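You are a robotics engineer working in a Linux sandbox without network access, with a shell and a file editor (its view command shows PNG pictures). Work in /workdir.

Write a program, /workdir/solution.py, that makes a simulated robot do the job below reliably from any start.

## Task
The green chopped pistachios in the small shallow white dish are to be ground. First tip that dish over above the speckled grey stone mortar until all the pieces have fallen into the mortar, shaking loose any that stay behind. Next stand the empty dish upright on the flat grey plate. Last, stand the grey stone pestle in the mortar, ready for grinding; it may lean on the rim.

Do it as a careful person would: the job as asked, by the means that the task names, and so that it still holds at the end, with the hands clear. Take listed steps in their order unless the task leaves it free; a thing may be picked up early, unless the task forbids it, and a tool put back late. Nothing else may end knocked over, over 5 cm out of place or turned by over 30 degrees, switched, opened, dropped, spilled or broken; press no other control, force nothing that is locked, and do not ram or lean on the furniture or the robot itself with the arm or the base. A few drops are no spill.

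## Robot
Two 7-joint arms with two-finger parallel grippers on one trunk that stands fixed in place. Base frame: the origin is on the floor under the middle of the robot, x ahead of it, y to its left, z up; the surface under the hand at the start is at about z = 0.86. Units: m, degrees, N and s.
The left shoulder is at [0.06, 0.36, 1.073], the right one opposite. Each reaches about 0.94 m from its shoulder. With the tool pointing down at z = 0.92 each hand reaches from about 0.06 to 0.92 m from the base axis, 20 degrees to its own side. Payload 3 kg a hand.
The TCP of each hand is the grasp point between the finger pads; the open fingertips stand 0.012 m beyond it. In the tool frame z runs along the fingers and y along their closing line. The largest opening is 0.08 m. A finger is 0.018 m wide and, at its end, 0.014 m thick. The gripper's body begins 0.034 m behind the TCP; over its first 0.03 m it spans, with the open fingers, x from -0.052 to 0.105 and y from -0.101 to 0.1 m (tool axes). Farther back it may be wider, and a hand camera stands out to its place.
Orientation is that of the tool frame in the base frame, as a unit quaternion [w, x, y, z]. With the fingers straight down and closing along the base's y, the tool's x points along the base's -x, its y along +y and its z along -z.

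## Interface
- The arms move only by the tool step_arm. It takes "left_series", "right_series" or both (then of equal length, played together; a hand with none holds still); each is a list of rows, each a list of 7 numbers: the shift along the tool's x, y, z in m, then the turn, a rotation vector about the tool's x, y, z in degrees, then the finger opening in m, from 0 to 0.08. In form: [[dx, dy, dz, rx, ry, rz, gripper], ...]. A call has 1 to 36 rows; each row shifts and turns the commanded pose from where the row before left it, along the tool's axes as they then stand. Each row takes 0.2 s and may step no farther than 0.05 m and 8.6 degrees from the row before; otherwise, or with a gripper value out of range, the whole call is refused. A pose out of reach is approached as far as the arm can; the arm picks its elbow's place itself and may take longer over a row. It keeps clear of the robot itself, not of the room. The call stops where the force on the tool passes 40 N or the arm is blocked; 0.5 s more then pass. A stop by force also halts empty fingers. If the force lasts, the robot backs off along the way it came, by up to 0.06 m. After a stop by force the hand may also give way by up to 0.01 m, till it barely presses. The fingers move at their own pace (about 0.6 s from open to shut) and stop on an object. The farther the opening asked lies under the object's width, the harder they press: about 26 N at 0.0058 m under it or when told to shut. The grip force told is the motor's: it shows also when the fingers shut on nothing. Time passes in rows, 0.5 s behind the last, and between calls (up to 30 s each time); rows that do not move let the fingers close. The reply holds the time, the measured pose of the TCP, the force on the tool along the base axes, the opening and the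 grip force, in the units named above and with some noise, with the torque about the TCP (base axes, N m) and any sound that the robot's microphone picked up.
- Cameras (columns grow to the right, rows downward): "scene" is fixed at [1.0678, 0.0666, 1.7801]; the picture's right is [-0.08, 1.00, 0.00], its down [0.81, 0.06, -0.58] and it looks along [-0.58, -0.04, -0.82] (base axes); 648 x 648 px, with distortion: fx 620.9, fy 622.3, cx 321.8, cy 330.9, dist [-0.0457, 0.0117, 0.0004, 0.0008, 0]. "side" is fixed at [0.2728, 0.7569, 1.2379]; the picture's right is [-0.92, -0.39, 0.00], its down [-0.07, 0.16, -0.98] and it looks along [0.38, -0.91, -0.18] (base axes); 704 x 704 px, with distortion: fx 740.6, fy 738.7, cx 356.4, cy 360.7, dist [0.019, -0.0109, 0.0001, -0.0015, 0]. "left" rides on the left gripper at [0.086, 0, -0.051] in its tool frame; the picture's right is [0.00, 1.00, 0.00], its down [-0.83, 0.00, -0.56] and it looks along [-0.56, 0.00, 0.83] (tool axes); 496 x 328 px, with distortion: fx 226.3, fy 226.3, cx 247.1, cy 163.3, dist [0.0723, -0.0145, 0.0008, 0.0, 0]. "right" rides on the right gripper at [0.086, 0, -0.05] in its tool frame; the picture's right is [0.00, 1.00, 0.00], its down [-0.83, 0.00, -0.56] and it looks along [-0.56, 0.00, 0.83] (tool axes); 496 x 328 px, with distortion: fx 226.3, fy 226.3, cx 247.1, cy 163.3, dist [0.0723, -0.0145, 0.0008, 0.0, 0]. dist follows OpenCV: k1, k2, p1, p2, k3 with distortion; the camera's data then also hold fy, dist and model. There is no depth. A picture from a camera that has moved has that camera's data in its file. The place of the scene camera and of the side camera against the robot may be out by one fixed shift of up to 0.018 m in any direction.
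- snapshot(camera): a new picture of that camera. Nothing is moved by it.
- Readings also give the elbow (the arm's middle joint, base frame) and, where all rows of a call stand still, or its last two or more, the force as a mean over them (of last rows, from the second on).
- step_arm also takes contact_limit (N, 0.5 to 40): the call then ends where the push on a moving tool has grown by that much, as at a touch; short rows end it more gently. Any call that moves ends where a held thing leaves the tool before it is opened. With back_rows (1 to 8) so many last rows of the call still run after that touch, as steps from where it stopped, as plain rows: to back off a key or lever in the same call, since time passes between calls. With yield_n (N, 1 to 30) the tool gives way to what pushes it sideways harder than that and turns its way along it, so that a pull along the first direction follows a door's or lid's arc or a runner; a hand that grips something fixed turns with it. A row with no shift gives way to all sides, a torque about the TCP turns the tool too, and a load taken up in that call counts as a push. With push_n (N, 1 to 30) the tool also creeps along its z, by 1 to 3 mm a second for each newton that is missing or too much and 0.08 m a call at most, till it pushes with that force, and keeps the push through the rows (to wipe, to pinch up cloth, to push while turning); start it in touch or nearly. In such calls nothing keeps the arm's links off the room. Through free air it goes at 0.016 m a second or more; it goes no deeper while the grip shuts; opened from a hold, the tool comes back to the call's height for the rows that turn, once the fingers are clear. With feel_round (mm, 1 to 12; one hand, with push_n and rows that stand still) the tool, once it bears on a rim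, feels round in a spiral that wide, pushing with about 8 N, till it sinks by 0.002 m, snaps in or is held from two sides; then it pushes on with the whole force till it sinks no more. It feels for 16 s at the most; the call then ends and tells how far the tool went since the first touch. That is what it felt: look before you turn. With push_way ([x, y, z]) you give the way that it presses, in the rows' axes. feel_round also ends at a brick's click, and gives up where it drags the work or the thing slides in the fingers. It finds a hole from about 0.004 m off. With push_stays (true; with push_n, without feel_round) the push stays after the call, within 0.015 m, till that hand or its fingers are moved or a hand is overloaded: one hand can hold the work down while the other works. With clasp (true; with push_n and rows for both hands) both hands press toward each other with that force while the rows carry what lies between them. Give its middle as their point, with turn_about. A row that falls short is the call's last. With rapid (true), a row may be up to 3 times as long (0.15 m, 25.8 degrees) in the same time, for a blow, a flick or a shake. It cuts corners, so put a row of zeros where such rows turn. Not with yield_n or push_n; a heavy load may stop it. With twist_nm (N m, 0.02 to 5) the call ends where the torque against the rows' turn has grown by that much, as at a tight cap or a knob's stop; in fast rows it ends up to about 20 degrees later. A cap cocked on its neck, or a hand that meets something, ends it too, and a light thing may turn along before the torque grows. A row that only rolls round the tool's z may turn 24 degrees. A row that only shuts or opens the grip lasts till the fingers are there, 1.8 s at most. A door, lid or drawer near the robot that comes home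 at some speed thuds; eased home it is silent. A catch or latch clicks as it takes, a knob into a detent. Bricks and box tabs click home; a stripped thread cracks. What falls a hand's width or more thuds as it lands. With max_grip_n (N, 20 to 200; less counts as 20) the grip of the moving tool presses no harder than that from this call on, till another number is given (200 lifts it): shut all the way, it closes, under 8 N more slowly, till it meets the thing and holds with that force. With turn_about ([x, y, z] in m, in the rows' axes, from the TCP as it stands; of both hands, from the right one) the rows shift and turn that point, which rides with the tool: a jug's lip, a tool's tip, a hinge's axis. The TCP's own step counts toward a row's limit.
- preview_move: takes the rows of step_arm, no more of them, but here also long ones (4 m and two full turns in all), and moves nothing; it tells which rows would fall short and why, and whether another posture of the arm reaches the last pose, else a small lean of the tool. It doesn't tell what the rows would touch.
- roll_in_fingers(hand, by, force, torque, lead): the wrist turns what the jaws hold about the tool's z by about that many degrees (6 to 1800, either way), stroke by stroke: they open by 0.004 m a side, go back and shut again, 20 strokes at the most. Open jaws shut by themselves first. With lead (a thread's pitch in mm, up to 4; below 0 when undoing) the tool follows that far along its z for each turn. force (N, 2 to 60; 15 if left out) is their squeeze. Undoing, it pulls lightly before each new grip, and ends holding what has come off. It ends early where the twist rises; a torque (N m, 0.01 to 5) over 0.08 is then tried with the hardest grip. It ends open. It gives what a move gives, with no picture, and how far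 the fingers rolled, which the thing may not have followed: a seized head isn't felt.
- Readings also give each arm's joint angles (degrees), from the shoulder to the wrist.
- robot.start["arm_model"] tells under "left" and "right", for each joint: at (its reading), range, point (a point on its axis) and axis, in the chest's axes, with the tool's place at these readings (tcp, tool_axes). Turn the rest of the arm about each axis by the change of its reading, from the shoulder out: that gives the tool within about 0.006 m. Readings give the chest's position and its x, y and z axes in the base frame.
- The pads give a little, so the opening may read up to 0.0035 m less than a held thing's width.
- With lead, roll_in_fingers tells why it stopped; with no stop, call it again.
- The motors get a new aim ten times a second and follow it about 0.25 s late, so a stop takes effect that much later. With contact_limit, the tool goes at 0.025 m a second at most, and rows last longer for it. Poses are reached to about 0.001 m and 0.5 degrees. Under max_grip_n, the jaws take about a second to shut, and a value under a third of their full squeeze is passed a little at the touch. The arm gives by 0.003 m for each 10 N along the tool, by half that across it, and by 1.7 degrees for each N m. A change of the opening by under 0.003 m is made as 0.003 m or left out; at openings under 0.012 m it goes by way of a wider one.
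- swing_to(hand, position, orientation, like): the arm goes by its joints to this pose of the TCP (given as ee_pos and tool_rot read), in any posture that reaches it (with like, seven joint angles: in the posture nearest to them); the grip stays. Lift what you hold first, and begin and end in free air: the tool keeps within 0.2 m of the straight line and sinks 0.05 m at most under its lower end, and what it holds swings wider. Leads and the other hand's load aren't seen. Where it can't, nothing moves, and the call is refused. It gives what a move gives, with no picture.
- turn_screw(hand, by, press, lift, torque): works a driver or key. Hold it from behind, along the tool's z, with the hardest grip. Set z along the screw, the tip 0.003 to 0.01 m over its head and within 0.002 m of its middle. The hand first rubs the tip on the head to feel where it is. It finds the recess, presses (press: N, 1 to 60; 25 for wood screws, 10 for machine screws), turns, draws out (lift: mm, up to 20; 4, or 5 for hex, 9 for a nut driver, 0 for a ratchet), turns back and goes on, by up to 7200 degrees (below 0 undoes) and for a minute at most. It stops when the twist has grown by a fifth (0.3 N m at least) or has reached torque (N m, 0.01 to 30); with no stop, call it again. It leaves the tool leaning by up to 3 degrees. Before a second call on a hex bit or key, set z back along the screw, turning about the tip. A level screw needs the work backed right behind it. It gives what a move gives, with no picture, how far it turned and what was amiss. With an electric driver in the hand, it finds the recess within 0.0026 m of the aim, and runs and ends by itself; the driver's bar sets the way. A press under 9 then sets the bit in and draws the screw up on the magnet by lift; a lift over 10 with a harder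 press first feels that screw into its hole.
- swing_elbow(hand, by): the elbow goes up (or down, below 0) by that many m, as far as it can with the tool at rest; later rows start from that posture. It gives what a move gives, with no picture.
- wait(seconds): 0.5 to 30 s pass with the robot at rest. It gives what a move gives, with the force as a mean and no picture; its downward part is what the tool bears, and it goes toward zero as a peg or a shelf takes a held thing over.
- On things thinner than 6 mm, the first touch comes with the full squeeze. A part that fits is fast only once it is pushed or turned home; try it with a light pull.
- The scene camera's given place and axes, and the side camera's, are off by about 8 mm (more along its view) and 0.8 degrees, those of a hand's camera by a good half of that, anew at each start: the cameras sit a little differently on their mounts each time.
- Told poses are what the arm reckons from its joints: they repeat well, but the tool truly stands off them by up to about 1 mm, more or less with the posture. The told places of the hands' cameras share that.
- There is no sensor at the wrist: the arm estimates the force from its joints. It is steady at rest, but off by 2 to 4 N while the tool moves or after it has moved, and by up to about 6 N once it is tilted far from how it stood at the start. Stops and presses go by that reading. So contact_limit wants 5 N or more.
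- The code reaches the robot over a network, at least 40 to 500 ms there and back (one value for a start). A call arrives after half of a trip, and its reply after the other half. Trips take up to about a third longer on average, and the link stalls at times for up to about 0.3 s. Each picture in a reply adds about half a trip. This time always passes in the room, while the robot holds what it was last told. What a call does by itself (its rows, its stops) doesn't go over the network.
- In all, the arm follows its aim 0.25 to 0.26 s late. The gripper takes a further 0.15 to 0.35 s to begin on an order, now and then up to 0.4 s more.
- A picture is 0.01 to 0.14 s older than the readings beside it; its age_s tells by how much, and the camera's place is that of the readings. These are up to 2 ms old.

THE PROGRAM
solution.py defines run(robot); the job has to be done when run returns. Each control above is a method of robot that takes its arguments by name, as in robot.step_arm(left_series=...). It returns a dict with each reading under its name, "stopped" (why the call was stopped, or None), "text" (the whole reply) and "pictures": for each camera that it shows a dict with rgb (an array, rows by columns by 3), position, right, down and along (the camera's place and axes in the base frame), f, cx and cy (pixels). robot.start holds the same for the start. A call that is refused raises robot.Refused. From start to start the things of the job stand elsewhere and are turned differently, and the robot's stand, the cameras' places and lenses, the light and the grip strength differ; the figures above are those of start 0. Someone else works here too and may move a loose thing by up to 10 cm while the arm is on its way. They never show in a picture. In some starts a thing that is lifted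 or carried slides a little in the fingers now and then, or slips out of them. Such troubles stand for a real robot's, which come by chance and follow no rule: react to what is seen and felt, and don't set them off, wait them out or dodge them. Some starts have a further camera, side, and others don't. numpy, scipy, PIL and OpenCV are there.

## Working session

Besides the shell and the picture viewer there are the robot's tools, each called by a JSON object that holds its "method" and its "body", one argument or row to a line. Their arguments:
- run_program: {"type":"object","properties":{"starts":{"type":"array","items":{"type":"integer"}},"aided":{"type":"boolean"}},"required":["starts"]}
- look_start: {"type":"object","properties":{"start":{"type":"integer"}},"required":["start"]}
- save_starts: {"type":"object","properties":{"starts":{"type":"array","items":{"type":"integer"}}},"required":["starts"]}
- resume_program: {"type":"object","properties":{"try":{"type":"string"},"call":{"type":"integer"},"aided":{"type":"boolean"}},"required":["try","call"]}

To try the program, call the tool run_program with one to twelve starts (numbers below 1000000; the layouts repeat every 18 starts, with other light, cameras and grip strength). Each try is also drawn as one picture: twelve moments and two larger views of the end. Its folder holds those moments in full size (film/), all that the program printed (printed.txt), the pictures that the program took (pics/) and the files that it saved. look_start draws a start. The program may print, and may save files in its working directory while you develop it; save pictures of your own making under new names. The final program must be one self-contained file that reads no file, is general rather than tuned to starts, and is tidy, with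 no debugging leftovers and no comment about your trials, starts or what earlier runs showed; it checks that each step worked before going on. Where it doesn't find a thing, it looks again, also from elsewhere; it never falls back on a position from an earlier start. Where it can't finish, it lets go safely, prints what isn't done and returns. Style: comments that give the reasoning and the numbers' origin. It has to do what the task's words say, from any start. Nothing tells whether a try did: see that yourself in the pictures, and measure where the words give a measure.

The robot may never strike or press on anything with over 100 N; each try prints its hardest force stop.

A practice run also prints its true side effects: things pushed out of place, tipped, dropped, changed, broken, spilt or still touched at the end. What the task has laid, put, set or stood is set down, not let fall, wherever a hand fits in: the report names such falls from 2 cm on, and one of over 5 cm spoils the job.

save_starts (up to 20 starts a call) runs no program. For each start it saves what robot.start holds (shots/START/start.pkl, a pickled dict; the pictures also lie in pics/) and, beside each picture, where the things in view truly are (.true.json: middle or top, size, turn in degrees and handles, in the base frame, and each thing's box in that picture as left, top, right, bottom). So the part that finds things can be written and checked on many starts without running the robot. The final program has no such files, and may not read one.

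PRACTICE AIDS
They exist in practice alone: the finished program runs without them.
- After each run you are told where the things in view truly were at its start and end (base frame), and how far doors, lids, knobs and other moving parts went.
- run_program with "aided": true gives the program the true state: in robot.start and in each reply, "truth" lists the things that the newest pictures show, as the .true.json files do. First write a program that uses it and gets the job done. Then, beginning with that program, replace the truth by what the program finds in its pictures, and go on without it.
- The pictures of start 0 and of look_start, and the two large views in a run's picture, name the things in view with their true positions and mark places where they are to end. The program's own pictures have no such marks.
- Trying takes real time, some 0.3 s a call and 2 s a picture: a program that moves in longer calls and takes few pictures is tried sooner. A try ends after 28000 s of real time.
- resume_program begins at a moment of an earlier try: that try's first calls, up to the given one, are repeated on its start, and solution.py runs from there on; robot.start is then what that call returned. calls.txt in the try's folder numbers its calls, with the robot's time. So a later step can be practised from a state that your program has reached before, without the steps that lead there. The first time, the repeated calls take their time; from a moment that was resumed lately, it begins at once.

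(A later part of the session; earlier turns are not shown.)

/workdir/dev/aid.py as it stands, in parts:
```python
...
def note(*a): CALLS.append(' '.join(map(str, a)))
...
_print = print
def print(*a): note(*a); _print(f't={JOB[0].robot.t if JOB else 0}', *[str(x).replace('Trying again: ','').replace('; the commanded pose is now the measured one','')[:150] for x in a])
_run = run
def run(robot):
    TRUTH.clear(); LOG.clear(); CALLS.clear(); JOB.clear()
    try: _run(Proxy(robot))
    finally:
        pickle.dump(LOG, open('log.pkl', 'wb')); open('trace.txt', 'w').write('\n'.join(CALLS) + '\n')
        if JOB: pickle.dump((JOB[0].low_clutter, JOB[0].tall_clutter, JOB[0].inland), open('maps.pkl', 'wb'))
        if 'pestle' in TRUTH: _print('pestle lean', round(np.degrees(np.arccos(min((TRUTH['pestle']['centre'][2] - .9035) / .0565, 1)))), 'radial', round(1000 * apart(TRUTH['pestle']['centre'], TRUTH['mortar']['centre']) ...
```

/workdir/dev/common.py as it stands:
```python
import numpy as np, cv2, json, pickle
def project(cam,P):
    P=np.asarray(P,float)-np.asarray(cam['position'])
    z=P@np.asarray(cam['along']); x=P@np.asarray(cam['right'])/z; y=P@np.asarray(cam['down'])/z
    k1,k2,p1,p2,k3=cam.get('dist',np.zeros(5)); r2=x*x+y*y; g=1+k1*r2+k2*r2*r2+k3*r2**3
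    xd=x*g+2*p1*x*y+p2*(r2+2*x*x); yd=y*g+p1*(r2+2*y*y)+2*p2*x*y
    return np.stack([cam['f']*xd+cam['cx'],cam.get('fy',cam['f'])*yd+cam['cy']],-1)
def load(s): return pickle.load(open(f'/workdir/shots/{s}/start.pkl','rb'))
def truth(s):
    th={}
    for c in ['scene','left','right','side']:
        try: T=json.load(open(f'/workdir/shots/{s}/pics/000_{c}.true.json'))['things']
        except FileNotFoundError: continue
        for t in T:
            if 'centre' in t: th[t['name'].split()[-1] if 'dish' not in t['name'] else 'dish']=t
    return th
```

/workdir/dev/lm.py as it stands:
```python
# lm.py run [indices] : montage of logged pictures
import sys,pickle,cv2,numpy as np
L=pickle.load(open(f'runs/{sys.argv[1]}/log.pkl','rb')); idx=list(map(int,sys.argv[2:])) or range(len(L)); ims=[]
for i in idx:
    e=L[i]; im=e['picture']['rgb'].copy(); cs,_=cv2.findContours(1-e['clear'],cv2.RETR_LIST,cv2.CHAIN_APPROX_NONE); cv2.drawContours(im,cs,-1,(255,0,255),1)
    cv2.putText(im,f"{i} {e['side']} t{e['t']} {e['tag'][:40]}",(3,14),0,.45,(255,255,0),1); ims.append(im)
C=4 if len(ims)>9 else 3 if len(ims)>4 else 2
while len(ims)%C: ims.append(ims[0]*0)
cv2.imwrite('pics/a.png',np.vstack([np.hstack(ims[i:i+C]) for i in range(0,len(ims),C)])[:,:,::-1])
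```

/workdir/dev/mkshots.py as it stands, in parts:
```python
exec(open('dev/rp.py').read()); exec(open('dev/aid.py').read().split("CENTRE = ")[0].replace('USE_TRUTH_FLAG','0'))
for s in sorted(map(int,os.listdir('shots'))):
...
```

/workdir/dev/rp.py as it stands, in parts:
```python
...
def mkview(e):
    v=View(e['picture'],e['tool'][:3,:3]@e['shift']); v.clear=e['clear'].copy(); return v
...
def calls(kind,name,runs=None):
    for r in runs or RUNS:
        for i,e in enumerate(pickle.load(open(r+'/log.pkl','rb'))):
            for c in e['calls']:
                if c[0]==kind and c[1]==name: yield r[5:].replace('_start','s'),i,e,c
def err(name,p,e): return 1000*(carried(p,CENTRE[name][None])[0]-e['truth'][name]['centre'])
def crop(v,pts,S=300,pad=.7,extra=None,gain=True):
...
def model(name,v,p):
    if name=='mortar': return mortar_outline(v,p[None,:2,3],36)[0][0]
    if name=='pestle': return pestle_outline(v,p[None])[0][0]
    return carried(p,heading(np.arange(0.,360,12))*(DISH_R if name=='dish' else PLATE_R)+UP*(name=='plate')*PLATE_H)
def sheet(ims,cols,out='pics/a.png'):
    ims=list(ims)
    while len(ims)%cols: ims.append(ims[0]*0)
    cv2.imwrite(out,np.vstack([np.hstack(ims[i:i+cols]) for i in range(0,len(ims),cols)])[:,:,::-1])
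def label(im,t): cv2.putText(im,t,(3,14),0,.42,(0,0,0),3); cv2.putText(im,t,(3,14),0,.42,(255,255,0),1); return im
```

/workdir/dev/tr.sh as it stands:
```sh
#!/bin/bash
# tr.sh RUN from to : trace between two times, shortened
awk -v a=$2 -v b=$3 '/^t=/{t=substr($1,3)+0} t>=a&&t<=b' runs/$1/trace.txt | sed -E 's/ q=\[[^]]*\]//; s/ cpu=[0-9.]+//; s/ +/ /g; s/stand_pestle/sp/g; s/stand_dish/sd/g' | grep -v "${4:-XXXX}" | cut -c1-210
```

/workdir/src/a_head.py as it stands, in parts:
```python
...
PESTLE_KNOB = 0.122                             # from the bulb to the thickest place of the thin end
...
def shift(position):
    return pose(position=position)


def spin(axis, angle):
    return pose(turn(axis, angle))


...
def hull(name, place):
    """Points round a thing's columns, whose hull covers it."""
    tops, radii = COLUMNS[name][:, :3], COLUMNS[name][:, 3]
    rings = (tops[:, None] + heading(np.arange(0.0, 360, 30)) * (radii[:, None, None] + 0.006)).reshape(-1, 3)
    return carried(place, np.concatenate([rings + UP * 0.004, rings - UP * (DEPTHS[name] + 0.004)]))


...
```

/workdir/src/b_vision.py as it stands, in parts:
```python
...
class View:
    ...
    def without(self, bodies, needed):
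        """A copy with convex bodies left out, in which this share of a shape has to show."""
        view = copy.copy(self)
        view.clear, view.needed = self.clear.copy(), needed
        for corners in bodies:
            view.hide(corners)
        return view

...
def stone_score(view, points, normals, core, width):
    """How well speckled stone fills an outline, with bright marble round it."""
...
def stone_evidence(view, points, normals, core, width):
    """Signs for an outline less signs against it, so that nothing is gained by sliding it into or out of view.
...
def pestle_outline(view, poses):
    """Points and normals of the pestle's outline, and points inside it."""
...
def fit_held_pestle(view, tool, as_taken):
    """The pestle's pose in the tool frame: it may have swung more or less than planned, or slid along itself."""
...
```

{"method": "run_program", "body": {
  "starts": [54,55,56,57,58,59],
  "aided": true
}}

```text
start 54: the program ran to its end; ended at 306 s after 232 calls; force stops 0; side effects: none; picture: runs/025_start54/film.png
truly, at the start (base frame, m): dish of chopped pistachios middle [0.782, 0.055, 0.875], turned 9.0 degrees; mortar middle [0.546, 0.083, 0.905], turned 17.0 degrees; side plate middle [0.545, -0.225, 0.87], turned 159.0 degrees; pestle middle [0.776, 0.217, 0.879], turned 166.0 degrees; mortar top [0.546, 0.083, 0.884], turned 17.0 degrees
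truly, at the end (base frame, m): dish of chopped pistachios middle [0.548, -0.222, 0.881], turned -135.0 degrees; mortar middle [0.546, 0.083, 0.905], turned 17.0 degrees; side plate middle [0.545, -0.225, 0.87], turned 159.0 degrees; pestle middle [0.569, 0.11, 0.958], turned -134.0 degrees; mortar top [0.546, 0.083, 0.884], turned 17.0 degrees
truly, parts that move: utensil drawer slides from 0 (shut) to 340 (open) mm: 0 at the start, 0 to 0 on the way, 0 at the end; kitchen scale tare button slides from 0 (shut) to 2 (open) mm: -0 at the start, -0 to -0 on the way, -0 at the end
t=175.8 the pestle does not show where it was.
t=187.8 the pestle does not show where it was.
t=193.7 the pestle does not show where it was.
t=199.7 the pestle does not show where it was.
t=205.6 the pestle does not show where it was.
t=211.5 the pestle does not show where it was.
t=217.5 the pestle does not show where it was.
t=223.3 the pestle does not show where it was.
t=229.3 the pestle does not show where it was.
t=235.2 the pestle does not show where it was.
t=241.4 the pestle does not show where it was.
t=247.3 the pestle does not show where it was.
t=253.2 the pestle does not show where it was.
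t=259.0 the pestle does not show where it was.
t=264.9 the pestle does not show where it was.
t=270.8 the pestle does not show where it was.
t=276.8 the pestle does not show where it was.
t=282.8 the pestle does not show where it was.
t=289.1 the pestle does not show where it was.
t=293.2 the pestle does not show where it was.
t=297.4 the pestle does not show where it was.
t=297.4 Giving up: too many steps went wrong.
t=306.3 Not done: the pestle does not stand in the mortar.
pestle lean 15 radial 35

start 55: the program ran to its end; ended at 155 s after 99 calls; force stops 0; side effects: none; picture: runs/025_start55/film.png
truly, at the start (base frame, m): dish of chopped pistachios middle [0.902, 0.285, 0.875], turned 21.0 degrees; mortar middle [0.542, 0.06, 0.905], turned -108.0 degrees; side plate middle [0.542, -0.156, 0.87], turned -80.0 degrees; pestle middle [0.706, 0.179, 0.879], turned -96.0 degrees; mortar top [0.542, 0.06, 0.884], turned -108.0 degrees; mixing bowl middle [0.9, -0.3, 0.919], turned -90.0 degrees; pinch bowl middle [0.863, -0.111, 0.881], turned -90.0 degrees
truly, at the end (base frame, m): dish of chopped pistachios middle [0.541, -0.153, 0.881], turned -103.0 degrees; mortar middle [0.542, 0.06, 0.905], turned -108.0 degrees; side plate middle [0.542, -0.156, 0.87], turned -80.0 degrees; pestle middle [0.529, 0.076, 0.944], turned -61.0 degrees; mortar top [0.542, 0.06, 0.884], turned -108.0 degrees; mixing bowl middle [0.9, -0.3, 0.919], turned -90.0 degrees; pinch bowl middle [0.863, -0.111, 0.881], turned -90.0 degrees
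truly, parts that move: utensil drawer slides from 0 (shut) to 340 (open) mm: 0 at the start, 0 to 0 on the way, 0 at the end; kitchen scale tare button slides from 0 (shut) to 2 (open) mm: -0 at the start, -0 to -0 on the way, -0 at the end
t=83.2 the pestle is no longer where it was.
t=155.1 The job is done.
pestle lean 44 radial 21

start 56: the program ran to its end; ended at 272 s after 213 calls; force stops 0; side effects: none; picture: runs/025_start56/film.png
truly, at the start (base frame, m): dish of chopped pistachios middle [0.871, 0.272, 0.875], turned 4.0 degrees; mortar middle [0.602, 0.093, 0.905], turned 108.0 degrees; side plate middle [0.652, -0.226, 0.87], turned -101.0 degrees; pestle middle [0.581, 0.333, 0.879], turned -28.0 degrees; mortar top [0.602, 0.093, 0.884], turned 108.0 degrees
truly, at the end (base frame, m): dish of chopped pistachios middle [0.653, -0.226, 0.881], turned -34.0 degrees; mortar middle [0.602, 0.093, 0.905], turned 108.0 degrees; side plate middle [0.652, -0.226, 0.87], turned -101.0 degrees; pestle middle [0.603, 0.128, 0.955], turned -91.0 degrees; mortar top [0.602, 0.093, 0.884], turned 108.0 degrees
truly, parts that move: kitchen scale tare button slides from 0 (shut) to 2 (open) mm: -0 at the start, -0 to -0 on the way, -0 at the end; utensil drawer slides from 0 (shut) to 340 (open) mm: 0 at the start, 0 to 0 on the way, 0 at the end
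t=139.1 the pestle does not show where it was.
t=147.6 the pestle does not show where it was.
t=154.0 the pestle does not show where it was.
t=161.4 the pestle does not show where it was.
t=166.9 the pestle does not show where it was.
t=177.3 the pestle does not show where it was.
t=186.5 the pestle does not show where it was.
t=191.9 the pestle does not show where it was.
t=197.4 the pestle does not show where it was.
t=203.0 the pestle does not show where it was.
t=208.4 the pestle does not show where it was.
t=214.0 the pestle does not show where it was.
t=219.5 the pestle does not show where it was.
t=224.9 the pestle does not show where it was.
t=230.4 the pestle does not show where it was.
t=235.8 the pestle does not show where it was.
t=241.4 the pestle does not show where it was.
t=246.7 the pestle does not show where it was.
t=252.2 the pestle does not show where it was.
t=257.8 the pestle does not show where it was.
t=263.4 the pestle does not show where it was.
t=263.4 Giving up: too many steps went wrong.
t=272.0 Not done: the pestle does not stand in the mortar.
pestle lean 24 radial 35

start 57: the program ran to its end; ended at 196 s after 148 calls; force stops 0; side effects: none; picture: runs/025_start57/film.png
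truly, at the start (base frame, m): dish of chopped pistachios middle [0.85, 0.273, 0.875], turned -162.0 degrees; mortar middle [0.74, 0.001, 0.905], turned -70.0 degrees; side plate middle [0.55, -0.383, 0.87], turned -101.0 degrees; pestle middle [0.555, 0.139, 0.879], turned 59.0 degrees
truly, at the end (base frame, m): dish of chopped pistachios middle [0.552, -0.39, 0.881], turned 95.0 degrees; mortar middle [0.74, 0.001, 0.905], turned -70.0 degrees; side plate middle [0.55, -0.383, 0.87], turned -101.0 degrees; pestle middle [0.735, -0.035, 0.958], turned 75.0 degrees
truly, parts that move: kitchen scale tare button slides from 0 (shut) to 2 (open) mm: -0 at the start, -0 to -0 on the way, -0 at the end; utensil drawer slides from 0 (shut) to 340 (open) mm: 0 at the start, 0 to 0 on the way, 0 at the end; linen drawer slides from 0 (shut) to 340 (open) mm: 0 at the start, 0 to 0 on the way, 0 at the end
t=65.3 the plate does not show where it was.
t=75.7 the plate does not show where it was.
t=84.8 the plate does not show where it was.
t=196.0 The job is done.
pestle lean 15 radial 36

start 58: the program ran to its end; ended at 247 s after 148 calls; force stops 0; side effects: none; picture: runs/025_start58/film.png
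truly, at the start (base frame, m): dish of chopped pistachios middle [0.667, 0.215, 0.875], turned -106.0 degrees; mortar middle [0.666, -0.002, 0.905], turned -156.0 degrees; side plate middle [0.569, -0.244, 0.87], turned 74.0 degrees; pestle middle [0.834, 0.261, 0.879], turned 39.0 degrees; mortar top [0.666, -0.002, 0.884], turned -156.0 degrees
truly, at the end (base frame, m): dish of chopped pistachios middle [0.572, -0.244, 0.881], turned -86.0 degrees; mortar middle [0.666, -0.002, 0.905], turned -156.0 degrees; side plate middle [0.569, -0.244, 0.87], turned 74.0 degrees; pestle middle [0.656, -0.021, 0.943], turned 66.0 degrees; mortar top [0.666, -0.002, 0.884], turned -156.0 degrees
truly, parts that move: kitchen scale tare button slides from 0 (shut) to 2 (open) mm: -0 at the start, -0 to -0 on the way, -0 at the end; utensil drawer slides from 0 (shut) to 340 (open) mm: 0 at the start, 0 to 0 on the way, 0 at the end
t=135.7 the left arm stopped: stopped in row 9 (left hand): the held thing left the tool.
t=141.7 the pestle does not show where it was.
t=151.6 the pestle is no longer where it was.
t=160.3 the pestle is no longer where it was.
t=247.1 The job is done.
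pestle lean 46 radial 21

start 59: the program ran to its end; ended at 150 s after 92 calls; force stops 0; side effects: none; picture: runs/025_start59/film.png
truly, at the start (base frame, m): dish of chopped pistachios middle [0.818, 0.208, 0.875], turned 172.0 degrees; mortar middle [0.606, 0.013, 0.905], turned -178.0 degrees; side plate middle [0.544, -0.257, 0.87], turned -168.0 degrees; pestle middle [0.749, 0.064, 0.879], turned -74.0 degrees; mortar top [0.606, 0.013, 0.884], turned -178.0 degrees; pinch bowl middle [0.863, -0.161, 0.881], turned -90.0 degrees
truly, at the end (base frame, m): dish of chopped pistachios middle [0.547, -0.256, 0.881], turned 94.0 degrees; mortar middle [0.606, 0.013, 0.905], turned -178.0 degrees; side plate middle [0.544, -0.257, 0.87], turned -168.0 degrees; pestle middle [0.735, 0.022, 0.935], turned 101.0 degrees; mortar top [0.606, 0.013, 0.884], turned -178.0 degrees; pinch bowl middle [0.863, -0.161, 0.881], turned -90.0 degrees
truly, parts that move: kitchen scale tare button slides from 0 (shut) to 2 (open) mm: -0 at the start, -0 to -0 on the way, -0 at the end; utensil drawer slides from 0 (shut) to 340 (open) mm: 0 at the start, 0 to 0 on the way, 0 at the end
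t=106.4 there is no way for the hand to its next place.
t=107.5 there is no way for the hand to its next place.
t=109.2 there is no way for the hand to its next place.
t=110.1 there is no way for the hand to its next place.
t=111.0 there is no way for the hand to its next place.
t=112.0 there is no way for the hand to its next place.
t=113.1 there is no way for the hand to its next place.
t=114.2 there is no way for the hand to its next place.
t=115.2 there is no way for the hand to its next place.
t=117.1 there is no way for the hand to its next place.
t=118.0 there is no way for the hand to its next place.
t=118.9 there is no way for the hand to its next place.
t=119.8 there is no way for the hand to its next place.
t=120.8 there is no way for the hand to its next place.
t=121.7 there is no way for the hand to its next place.
t=122.5 there is no way for the hand to its next place.
t=123.4 there is no way for the hand to its next place.
t=124.3 there is no way for the hand to its next place.
t=125.2 there is no way for the hand to its next place.
t=126.3 there is no way for the hand to its next place.
t=127.3 there is no way for the hand to its next place.
t=128.3 there is no way for the hand to its next place.
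t=129.3 there is no way for the hand to its next place.
t=129.3 Giving up: too many steps went wrong.
t=150.3 Not done: the pestle does not stand in the mortar.
pestle lean 56 radial 129
```

```bash
cd /workdir && python3 - <<'E'
s=open('dev/aid.py').read()
s=s.replace("def print(*a): note(*a); _print(","SAID = []\ndef print(*a):\n    note(*a); SAID.append(a)\n    if SAID.count(a) < 4: _print(")
s=s.replace("JOB.clear()\n","JOB.clear(); SAID.clear()\n")
open('dev/aid.py','w').write(s)
E
dev/tr.sh 025_start54 120 189 | cut -c1-170; echo; dev/tr.sh 025_start59 92 109
```

```text
t=121.7 r stand_by<set_out<carry<sp n=18 p=[0.6656, -0.1243, 1.1749] w=0.0799 G=0.1 F=[-0.3, -0.6, 0.4] 
t=128.2 l set_out<carry<sp n=28 p=[0.5402, 0.08, 1.1191] w=0.0272 G=21.9 F=[0.5, -1.5, -3.2] held err=[ 1.4 1.6 -6.8] tilt=95 
 find mortar #25 left q=1.02 err=[1.7 4.5 0. ] p=[0.548 0.088 0.86 ]
t=130.0 l sp n=1 p=[0.5436, 0.0825, 1.125] w=0.0272 G=22.3 F=[0.1, -0.4, -4.9] held err=[ 1.6 1.2 -6.8] tilt=95 
t=133.2 l sp n=11 p=[0.5541, 0.0933, 1.0632] w=0.0272 G=21.2 F=[0.3, 0.0, -4.5] held err=[ 1.1 1.1 -6.6] tilt=95 
 find mortar #27 left q=0.33 err=[2. 4.5 0. ] p=[0.548 0.088 0.86 ]
 find mortar #28 right q=1.95 err=[-0. 2.5 0. ] p=[0.546 0.086 0.86 ]
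t=136.8 l lower<sp n=7 p=[0.5545, 0.0931, 1.0269] w=0.0272 G=21.6 F=[0.3, -1.9, -1.1] held err=[ 1.4 1.7 -6.9] tilt=95 stopped in row 7 (left hand): the force on the tool
t=139.4 l sp n=8 p=[0.5839, 0.1248, 1.0219] w=0.0272 G=21.8 F=[-1.6, -3.2, -2.7] held err=[ 2.9 3.2 -8.3] tilt=73 
t=140.7 l grip<release<sp n=1 p=[0.584, 0.1247, 1.0223] w=0.0564 G=0.0 F=[-0.4, -2.2, 0.2] 
t=142.5 l release<sp n=5 p=[0.569, 0.1096, 1.0684] w=0.0564 G=0.1 F=[0.5, -1.6, -0.7] 
t=143.6 l release<sp n=2 p=[0.5694, 0.1105, 1.0985] w=0.0564 G=0.1 F=[1.1, -1.5, -1.7] 
 find pestle #29 left q=0.47 err=[-23. -40.4 -18.2] p=[0.546 0.113 0.904]
 find pestle #30 right q=1.34 err=[ 0.2 4.2 -1.9] p=[0.556 0.098 0.904]
t=146.5 l swing_home<retire<inspect n=4 p=[0.5692, 0.1105, 1.1606] w=0.0564 G=0.0 F=[0.3, 1.2, -1.0] 
t=149.8 swing left None
t=153.5 swing right None
 find dish #32 right q=1.93 err=[ 2.1 -4.2 3. ] p=[ 0.55 -0.226 0.898]
 find mortar #33 left q=1.84 err=[-1.3 -3.5 0. ] p=[0.545 0.08 0.86 ]
 find pestle #35 left q=0.00 err=[ 8.3 -13.2 1.1] p=[0.569 0.092 0.904]
 find pestle #36 right q=0.11 err=[ -4.9 -8.2 -10.6] p=[0.541 0.075 0.904]
t=159.1 r set_out<locate n=9 p=[0.4286, 0.0317, 1.1332] w=0.0799 G=0.1 F=[-0.2, 0.1, 0.2] 
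 find pestle #37 right q=1.08 err=[182.2 117.6 -80.9] p=[0.707 0.192 0.88 ]
 find plate #39 right q=0.41 err=[-1.7 2.5 0. ] p=[ 0.543 -0.222 0.86 ]
 find plate #38 left q=0.04 err=[ 84.2 141.8 0. ] p=[ 0.629 -0.083 0.86 ]
t=165.0 r set_out<locate n=18 p=[0.6288, -0.3633, 1.1317] w=0.0799 G=0.1 F=[-0.4, 0.1, 0.5] 
 find plate #40 right q=1.22 err=[1. 2. 0.] p=[ 0.546 -0.223 0.86 ]
t=168.4 r stand_by<set_out<take<sp n=9 p=[0.5451, -0.1622, 1.1752] w=0.0799 G=0.0 F=[0.3, -0.8, 0.0] 
t=174.9 l set_out<take<sp n=28 p=[0.8017, 0.2677, 1.0106] w=0.0564 G=0.1 F=[-0.2, -0.5, 1.6] 
t=175.8 l grip<take<sp n=1 p=[0.8016, 0.2678, 1.0109] w=0.0564 G=0.1 F=[-0.3, -0.7, 0.6] 
 find pestle #41 left q=0.00 err=[ 12.7 -30.5 1.1] p=[0.572 0.08 0.904]
Trying again: the pestle does not show where it was.
 find pestle #42 left q=0.00 err=[ 12.7 -30.5 1.1] p=[0.572 0.08 0.904]
 find pestle #43 right q=1.38 err=[ 40.7 249.2 -80.9] p=[0.617 0.415 0.88 ]
t=185.7 l set_out<take<sp n=36 p=[0.6063, 0.2945, 1.0204] w=0.0564 G=0.1 F=[1.5, -1.2, 0.1] 
t=186.8 l set_out<take<sp n=2 p=[0.6005, 0.295, 1.011] w=0.0564 G=0.1 F=[-0.2, -0.8, 0.2] 
t=187.8 l grip<take<sp n=1 p=[0.6007, 0.2951, 1.0112] w=0.0564 G=0.0 F=[-0.1, -0.6, 0.3] 
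 find pestle #44 left q=0.00 err=[ 12.7 -30.5 1.1] p=[0.572 0.08 0.904]
Trying again: the pestle does not show where it was.
 find pestle #45 left q=0.00 err=[ 12.7 -30.5 1.1] p=[0.572 0.08 0.904]
 find pestle #46 right q=1.41 err=[ 41.2 248.7 -80.9] p=[0.619 0.415 0.88 ]

t=93.2 l take<sp n=7 p=[0.7348, 0.1187, 0.8762] w=0.0557 G=0.0 F=[1.5, 1.4, 1.0] 
t=95.5 l grip<take<sp n=1 p=[0.7345, 0.1187, 0.8757] w=0.0273 G=19.2 F=[1.9, 1.5, 0.9] 
t=103.3 l take<sp n=36 p=[0.7662, 0.0055, 0.9999] w=0.0273 G=19.1 F=[1.4, 1.1, -2.9] held err=[-0.9 1.7 -0.2] tilt=90 
t=104.5 l take<sp n=1 p=[0.7661, 0.0014, 0.9991] w=0.0273 G=19.7 F=[1.7, 0.4, -2.8] held err=[-0.8 1.9 0.2] tilt=92 
 held pestle #23 q=1.04 err=[ 4.4 -17.8 -3. ] moved=[-35. 0. -0.5]
t=106.4 l grip<sp n=1 p=[0.7662, 0.0017, 0.9996] w=0.0273 G=32.1 F=[1.4, 0.2, -2.5] held err=[ 4.5 -16.5 -2.5] tilt=91 
Trying again: there is no way for the hand to its next place.
t=107.5 l recover n=8 p=[0.7662, 0.0017, 0.9996] w=0.0273 G=31.8 F=[0.9, 0.4, -2.2] held err=[ 4.5 -16.5 -2.5] tilt=91 
Trying again: there is no way for the hand to its next place.
```

```bash
cd /workdir && python3 dev/lm.py 025_start54 29 30 35 36 37 38 39 43 46 && cp pics/a.png pics/b.png && python3 dev/lm.py 025_start59 20 21 22 23
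```

```text
(no output)
```

View /workdir/pics/b.png

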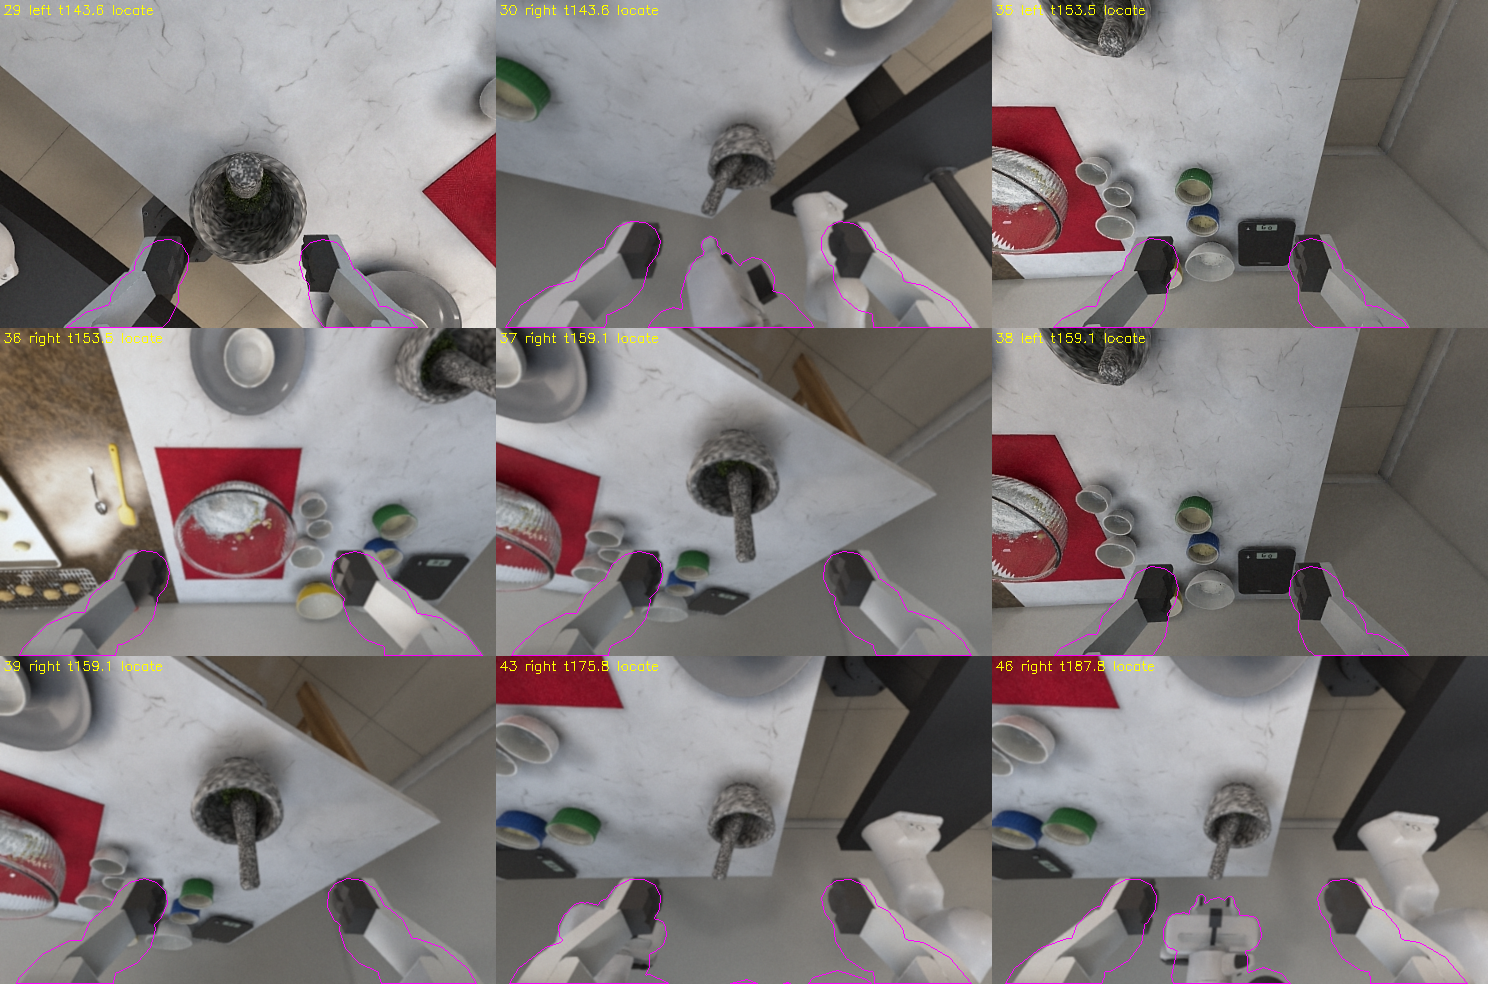

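View /workdir/pics/a.png

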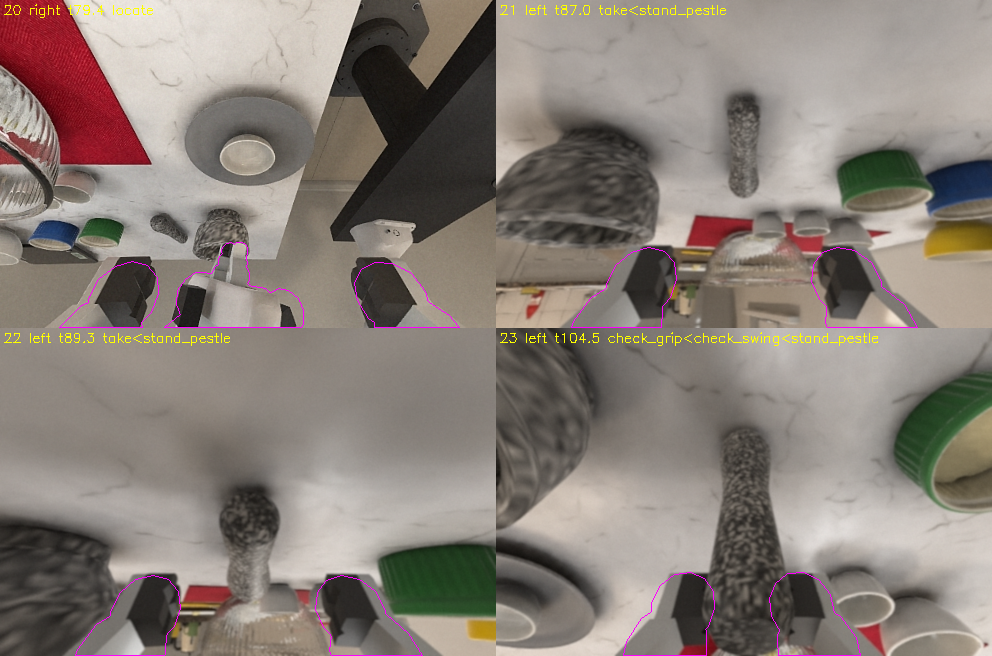

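```bash
cd /workdir && export OMP_NUM_THREADS=1 && grep -h -B1 "held pestle" runs/025*/trace.txt | sed -E 's/ q=\[[^]]*\]//' | cut -c1-170; cat > dev/hp.py <<'E'
exec(open('dev/rp.py').read())
ims=[]
for r,i,e,c in calls('held','pestle'):
    v=mkview(e).without([hull('mortar',c[3]['at']['mortar'])],.5); A=c[3]['as_taken']; p,q=fit_held_pestle(v,e['tool'],A)
    an=np.arange(-40,31,5.); P=e['tool']@A@shift(X*PESTLE_KNOB)@spin(Y,-an)@shift(-X*PESTLE_KNOB); O=pestle_outline(v,P)
    print(r,i,f'q{q:.2f}',np.round(err('pestle',e['tool']@p,e)),'ev',*np.round(100*stone_evidence(v,*O,.001)).astype(int),'sc',*np.round(100*stone_score(v,*O,.002)).astype(int))
    ims.append(label(crop(v,model('pestle',v,e['tool']@p),extra=model('pestle',v,e['tool']@A),S=400,pad=.7),f"{r}#{i} q{q:.2f}"))
sheet(ims[:12],4)
E
RUNS=025 python3 dev/hp.py; dev/tr.sh 025_start57 55 96 | cut -c1-150;  dev/tr.sh 025_start58 125 172 "release\|grip<" | cut -c1-190
```

```text
t=115.5 l take<stand_pestle n=1 p=[0.718, 0.2309, 1.0024] w=0.0272 G=22.1 F=[1.6, -2.4, 7.7] held err=[13.  -2.7  2.5] tilt=85  
    held pestle #24 q=1.10 err=[ 1.4 -0.  -7.6] moved=[-22.5   0.   -3.5] cpu=0.1
--
t=108.5 l take<stand_pestle n=1 p=[0.7046, 0.0355, 1.0002] w=0.0274 G=20.9 F=[0.4, 0.3, -2.5] held err=[-0.3 -2.5 -2.7] tilt=95  
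    held pestle #23 q=1.13 err=[ -1.8 -14.4  -8.7] moved=[-21.5   0.   -4.3] cpu=0.1
--
t=96.5 l take<stand_pestle n=1 p=[0.6342, 0.3022, 1.0024] w=0.0274 G=19.2 F=[-1.2, 1.1, 8.6] held err=[-5.6  3.5  3.5] tilt=89  
    held pestle #21 q=0.96 err=[-2.9  1.3 -0.4] moved=[-8.3  0.  -2.1] cpu=0.1
--
t=134.3 l take<stand_pestle n=1 p=[0.5858, 0.1899, 1.0026] w=0.0273 G=20.0 F=[-1.3, 0.0, 9.2] held err=[ -5.8 -10.    2.7] tilt=86  
    held pestle #40 q=1.30 err=[-1.1 -2.   2.3] moved=[-15.4   0.   -7.4] cpu=0.0
--
t=130.8 l take<stand_pestle n=1 p=[0.7678, 0.2856, 1.0027] w=0.0273 G=19.4 F=[-0.5, -0.9, 6.5] held err=[-6.5 -5.4  3.8] tilt=88  
    held pestle #25 q=1.29 err=[-0.6 -0.3 -5.7] moved=[-17.4   0.    2. ] cpu=0.1
--
t=183.2 l take<stand_pestle n=1 p=[0.7597, 0.2524, 1.0037] w=0.0273 G=19.1 F=[2.0, -2.7, 10.8] held err=[  2.9 -12.3   4.8] tilt=91  
    held pestle #35 q=1.09 err=[ 1.2 -7.2 14.1] moved=[ -2.2   0.  -14.3] cpu=0.0
--
t=104.5 l take<stand_pestle n=1 p=[0.7661, 0.0014, 0.9991] w=0.0273 G=19.7 F=[1.7, 0.4, -2.8] held err=[-0.8  1.9  0.2] tilt=92  
    held pestle #23 q=1.04 err=[  4.4 -17.8  -3. ] moved=[-35.    0.   -0.5] cpu=0.1
025s54 24 q1.10 [ 1. -0. -8.] ev 18 53 81 60 55 64 113 85 44 13 -5 -12 -10 -15 -19 sc 15 38 49 26 27 25 80 91 77 54 46 41 40 37 35
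025s55 23 q1.13 [ -2. -14.  -9.] ev 73 53 54 63 36 79 109 103 97 91 41 13 6 -6 -17 sc 60 40 23 24 21 56 77 84 96 96 72 61 57 51 44
025s56 21 q0.96 [-3.  1. -0.] ev 0 -3 16 59 77 63 70 96 101 50 13 8 -6 -11 -19 sc 27 17 31 54 54 32 25 55 83 68 51 44 39 38 34
025s57 40 q1.30 [-1. -2.  2.] ev 75 35 52 43 53 81 91 94 64 25 6 1 1 -3 -10 sc 45 20 11 13 24 53 73 86 75 57 50 45 40 38 36
025s58 25 q1.29 [-1. -0. -6.] ev 62 63 41 40 48 103 109 106 84 35 19 7 -4 -10 -13 sc 54 38 17 20 28 66 85 96 91 67 57 51 45 41 40
025s58 35 q1.09 [ 1. -7. 14.] ev 24 20 49 64 40 59 62 83 42 6 -9 -22 -23 -30 -31 sc 33 27 39 58 30 20 38 76 63 47 36 31 30 27 26
025s59 23 q1.04 [  4. -18.  -3.] ev 57 73 71 88 87 90 82 62 70 75 38 24 18 10 0 sc 24 36 46 58 64 73 79 81 95 95 70 62 58 56 50
t=56.5 r stand_by<set_out<carry<set_down<sd n=9 p=[0.6307, -0.5332, 1.1049] w=0.0801 G=0.1 F=[-0.8, 1.4, -0.1] 
t=63.0 l set_out<carry<set_down<sd n=29 p=[0.5066, -0.3265, 1.017] w=0.0044 G=39.0 F=[-1.6, 0.1, -2.1] held err=[ 3.9 0.9 -0.2] tilt=0 
 held dish #12 q=1.00 err=[ 3.4 0.6 -0.3] moved=[2.6 0. 0. ]
 find plate #12 left q=0.87 err=[2.7 1. 0. ] p=[ 0.553 -0.382 0.86 ]
 find plate #13 right q=1.08 err=[ 5.8 -0.2 0. ] p=[ 0.556 -0.383 0.86 ]
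t=65.3 l set_down<sd n=5 p=[0.5332, -0.349, 0.9232] w=0.0044 G=39.1 F=[-1.6, 1.4, -2.9] held err=[ 2.9 1. -0.3] tilt=1 
 held dish #14 q=1.00 err=[ 2.7 1. -0.1] moved=[ 2.5 0. -0.1]
 find plate #14 left q=0.46 err=[2. 0.8 0. ] p=[ 0.552 -0.382 0.86 ]
 find plate #15 right q=0.91 err=[ 5.7 -0.2 0. ] p=[ 0.556 -0.383 0.86 ]
Trying again: the plate does not show where it was.
t=66.9 l recover n=1 p=[0.534, -0.3491, 0.9335] w=0.0044 G=38.7 F=[-0.6, -0.4, -2.6] held err=[2.6 0.9 0.3] tilt=0 
t=70.3 l recover n=5 p=[0.5315, -0.3477, 1.0233] w=0.0044 G=39.1 F=[-1.3, 0.3, -2.8] held err=[ 3.2 1.2 -0.5] tilt=0 
 find plate #16 left q=0.82 err=[2. 0.3 0. ] p=[ 0.552 -0.383 0.86 ]
 find plate #17 right q=1.10 err=[6. 0. 0.] p=[ 0.556 -0.383 0.86 ]
t=73.4 l set_out<carry<set_down<sd n=10 p=[0.5206, -0.3248, 1.0192] w=0.0042 G=38.6 F=[-1.2, 0.8, -0.6] held err=[ 3.1 1.2 -0.1] tilt=1 
 held dish #18 q=1.00 err=[2.9 1. 0.5] moved=[2.3 0. 0.3]
 find plate #18 left q=0.98 err=[3. 1. 0.] p=[ 0.553 -0.382 0.86 ]
 find plate #19 right q=1.09 err=[ 5.7 -0.2 0. ] p=[ 0.556 -0.383 0.86 ]
t=75.7 l set_down<sd n=5 p=[0.5326, -0.3485, 0.9229] w=0.0042 G=38.9 F=[-1.3, -0.3, -2.4] held err=[2.9 0.3 0.2] tilt=1 
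 held dish #20 q=1.00 err=[ 2.5 0.8 -0.2] moved=[ 3. 0. -0.3]
 find plate #20 left q=0.31 err=[5.2 1. 0. ] p=[ 0.555 -0.382 0.86 ]
 find plate #21 right q=0.93 err=[6. 0. 0.] p=[ 0.556 -0.383 0.86 ]
Trying again: the plate does not show where it was.
t=77.1 l recover n=1 p=[0.5332, -0.3488, 0.9324] w=0.0042 G=38.5 F=[-1.4, 0.2, -3.4] held err=[3. 1.5 0.2] tilt=1 
t=79.4 l recover n=5 p=[0.5313, -0.3465, 1.0215] w=0.0042 G=39.5 F=[-1.4, 1.1, -1.0] held err=[3.2 0.8 0.4] tilt=1 
 find plate #22 left q=0.84 err=[2.7 0.5 0. ] p=[ 0.553 -0.382 0.86 ]
 find plate #23 right q=1.09 err=[ 5.7 -0.2 0. ] p=[ 0.556 -0.383 0.86 ]
t=82.6 l set_out<carry<set_down<sd n=11 p=[0.5188, -0.3241, 1.0156] w=0.0042 G=39.4 F=[-0.8, 1.6, -2.5] held err=[3.6 1.1 0.7] tilt=1 
 held dish #24 q=1.00 err=[3.4 0.9 0.5] moved=[ 2.6 0. -0.2]
 find plate #24 left q=0.83 err=[3.2 1.3 0. ] p=[ 0.553 -0.382 0.86 ]
 find plate #25 right q=1.08 err=[ 5.7 -0.2 0. ] p=[ 0.556 -0.383 0.86 ]
t=84.8 l set_down<sd n=5 p=[0.5342, -0.3497, 0.9246] w=0.0042 G=39.5 F=[-1.5, 1.4, -2.7] held err=[2.8 1.3 0.6] tilt=1 
 held dish #26 q=1.00 err=[3.4 0.5 0.1] moved=[2. 0. 1.4]
 find plate #26 left q=0.40 err=[2.7 0.5 0. ] p=[ 0.553 -0.382 0.86 ]
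 find plate #27 right q=0.94 err=[ 5.7 -0.2 0. ] p=[ 0.556 -0.383 0.86 ]
Trying again: the plate does not show where it was.
t=86.2 l recover n=1 p=[0.5339, -0.3494, 0.9336] w=0.0042 G=39.0 F=[-2.0, 2.2, -3.4] held err=[ 3.2 -0.1 -1. ] tilt=1 
t=87.9 l recover n=5 p=[0.5331, -0.3476, 1.0146] w=0.0042 G=39.2 F=[-1.9, 0.5, -3.6] held err=[ 2.4 0.7 -1. ] tilt=0 
 find plate #28 left q=0.87 err=[2.2 0.5 0. ] p=[ 0.552 -0.382 0.86 ]
 find plate #29 right q=0.96 err=[10.7 -2.2 0. ] p=[ 0.561 -0.385 0.86 ]
t=92.6 r set_out<locate n=18 p=[0.4151, -0.4651, 1.1337] w=0.0801 G=0.0 F=[-0.7, 1.3, 0.2] 
 find plate #30 right q=1.63 err=[-2.5 -3.7 0. ] p=[ 0.547 -0.387 0.86 ]
t=95.3 r stand_by<set_out<carry<set_down<sd n=9 p=[0.5477, -0.6291, 1.1756] w=0.0801 G=0.1 F=[-1.4, 1.9, 1.4] 
t=129.8 l take<sp n=36 p=[0.7636, 0.2825, 1.0028] w=0.0273 G=18.5 F=[1.0, -1.5, 1.6] held err=[-6.6 -5.2 2.7] tilt=86 
t=130.8 l take<sp n=1 p=[0.7678, 0.2856, 1.0027] w=0.0273 G=19.4 F=[-0.5, -0.9, 6.5] held err=[-6.5 -5.4 3.8] tilt=88 
 held pestle #25 q=1.29 err=[-0.6 -0.3 -5.7] moved=[-17.4 0. 2. ]
t=135.7 l set_out<carry<sp n=28 p=[0.7322, 0.2855, 1.1418] w=0.0 G=32.2 F=[1.1, -1.1, 0.1] held err=[-12.4 -3.5 133.4] tilt=91 stopped in row 9 (left hand): the held thing left the tool; the
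Trying again: the left arm stopped: stopped in row 9 (left hand): the held thing left the tool; the commanded pose is now the measured one.
 find pestle #26 left q=0.00 err=[ -44.8 -289.7 24.1] p=[0.692 0. 0.904]
 find pestle #27 right q=1.31 err=[ 11.1 64.9 -57.9] p=[0.749 0.299 0.88 ]
t=140.2 l set_out<take<sp n=10 p=[0.7684, 0.4179, 1.0112] w=0.0 G=31.6 F=[-0.6, -1.0, 0.1] 
 find pestle #28 left q=0.00 err=[ -44.8 -290.7 24.1] p=[0.692 0. 0.904]
Trying again: the pestle does not show where it was.
 find pestle #29 left q=0.00 err=[ -44.8 -290.7 24.1] p=[0.692 0. 0.904]
 find pestle #30 right q=1.28 err=[ 11.6 64.4 -57.9] p=[0.75 0.3 0.88]
t=150.6 l set_out<take<sp n=29 p=[0.7632, 0.3836, 1.008] w=0.0563 G=0.0 F=[0.6, -1.4, -0.8] 
 find pestle #31 left q=1.12 err=[ -9.4 -55.1 -57.9] p=[0.745 0.292 0.88 ]
Trying again: the pestle is no longer where it was.
t=159.4 l set_out<take<sp n=29 p=[0.7283, 0.1725, 1.0114] w=0.0563 G=0.1 F=[-0.1, -0.7, 0.4] 
 find pestle #32 left q=1.41 err=[-3.4 -3. 0.1] p=[0.758 0.25 0.88 ]
Trying again: the pestle is no longer where it was.
t=164.2 l set_out<take<sp n=11 p=[0.7842, 0.1682, 1.0082] w=0.0563 G=0.1 F=[0.8, -1.9, 0.7] 
 find pestle #33 left q=1.42 err=[ 1.1 -1.5 0.1] p=[0.762 0.251 0.88 ]
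t=167.6 l take<sp n=5 p=[0.7954, 0.1503, 0.9155] w=0.0563 G=0.1 F=[1.2, -1.0, 0.1] 
 find pestle #34 left q=1.43 err=[ 0.1 -6.9 0.1] p=[0.761 0.246 0.88 ]
t=169.1 l take<sp n=1 p=[0.7945, 0.1449, 0.9153] w=0.0563 G=0.0 F=[0.6, 0.2, -0.3] 
t=171.4 l take<sp n=7 p=[0.7974, 0.136, 0.8763] w=0.0563 G=0.1 F=[0.2, -1.8, 1.4] 
```

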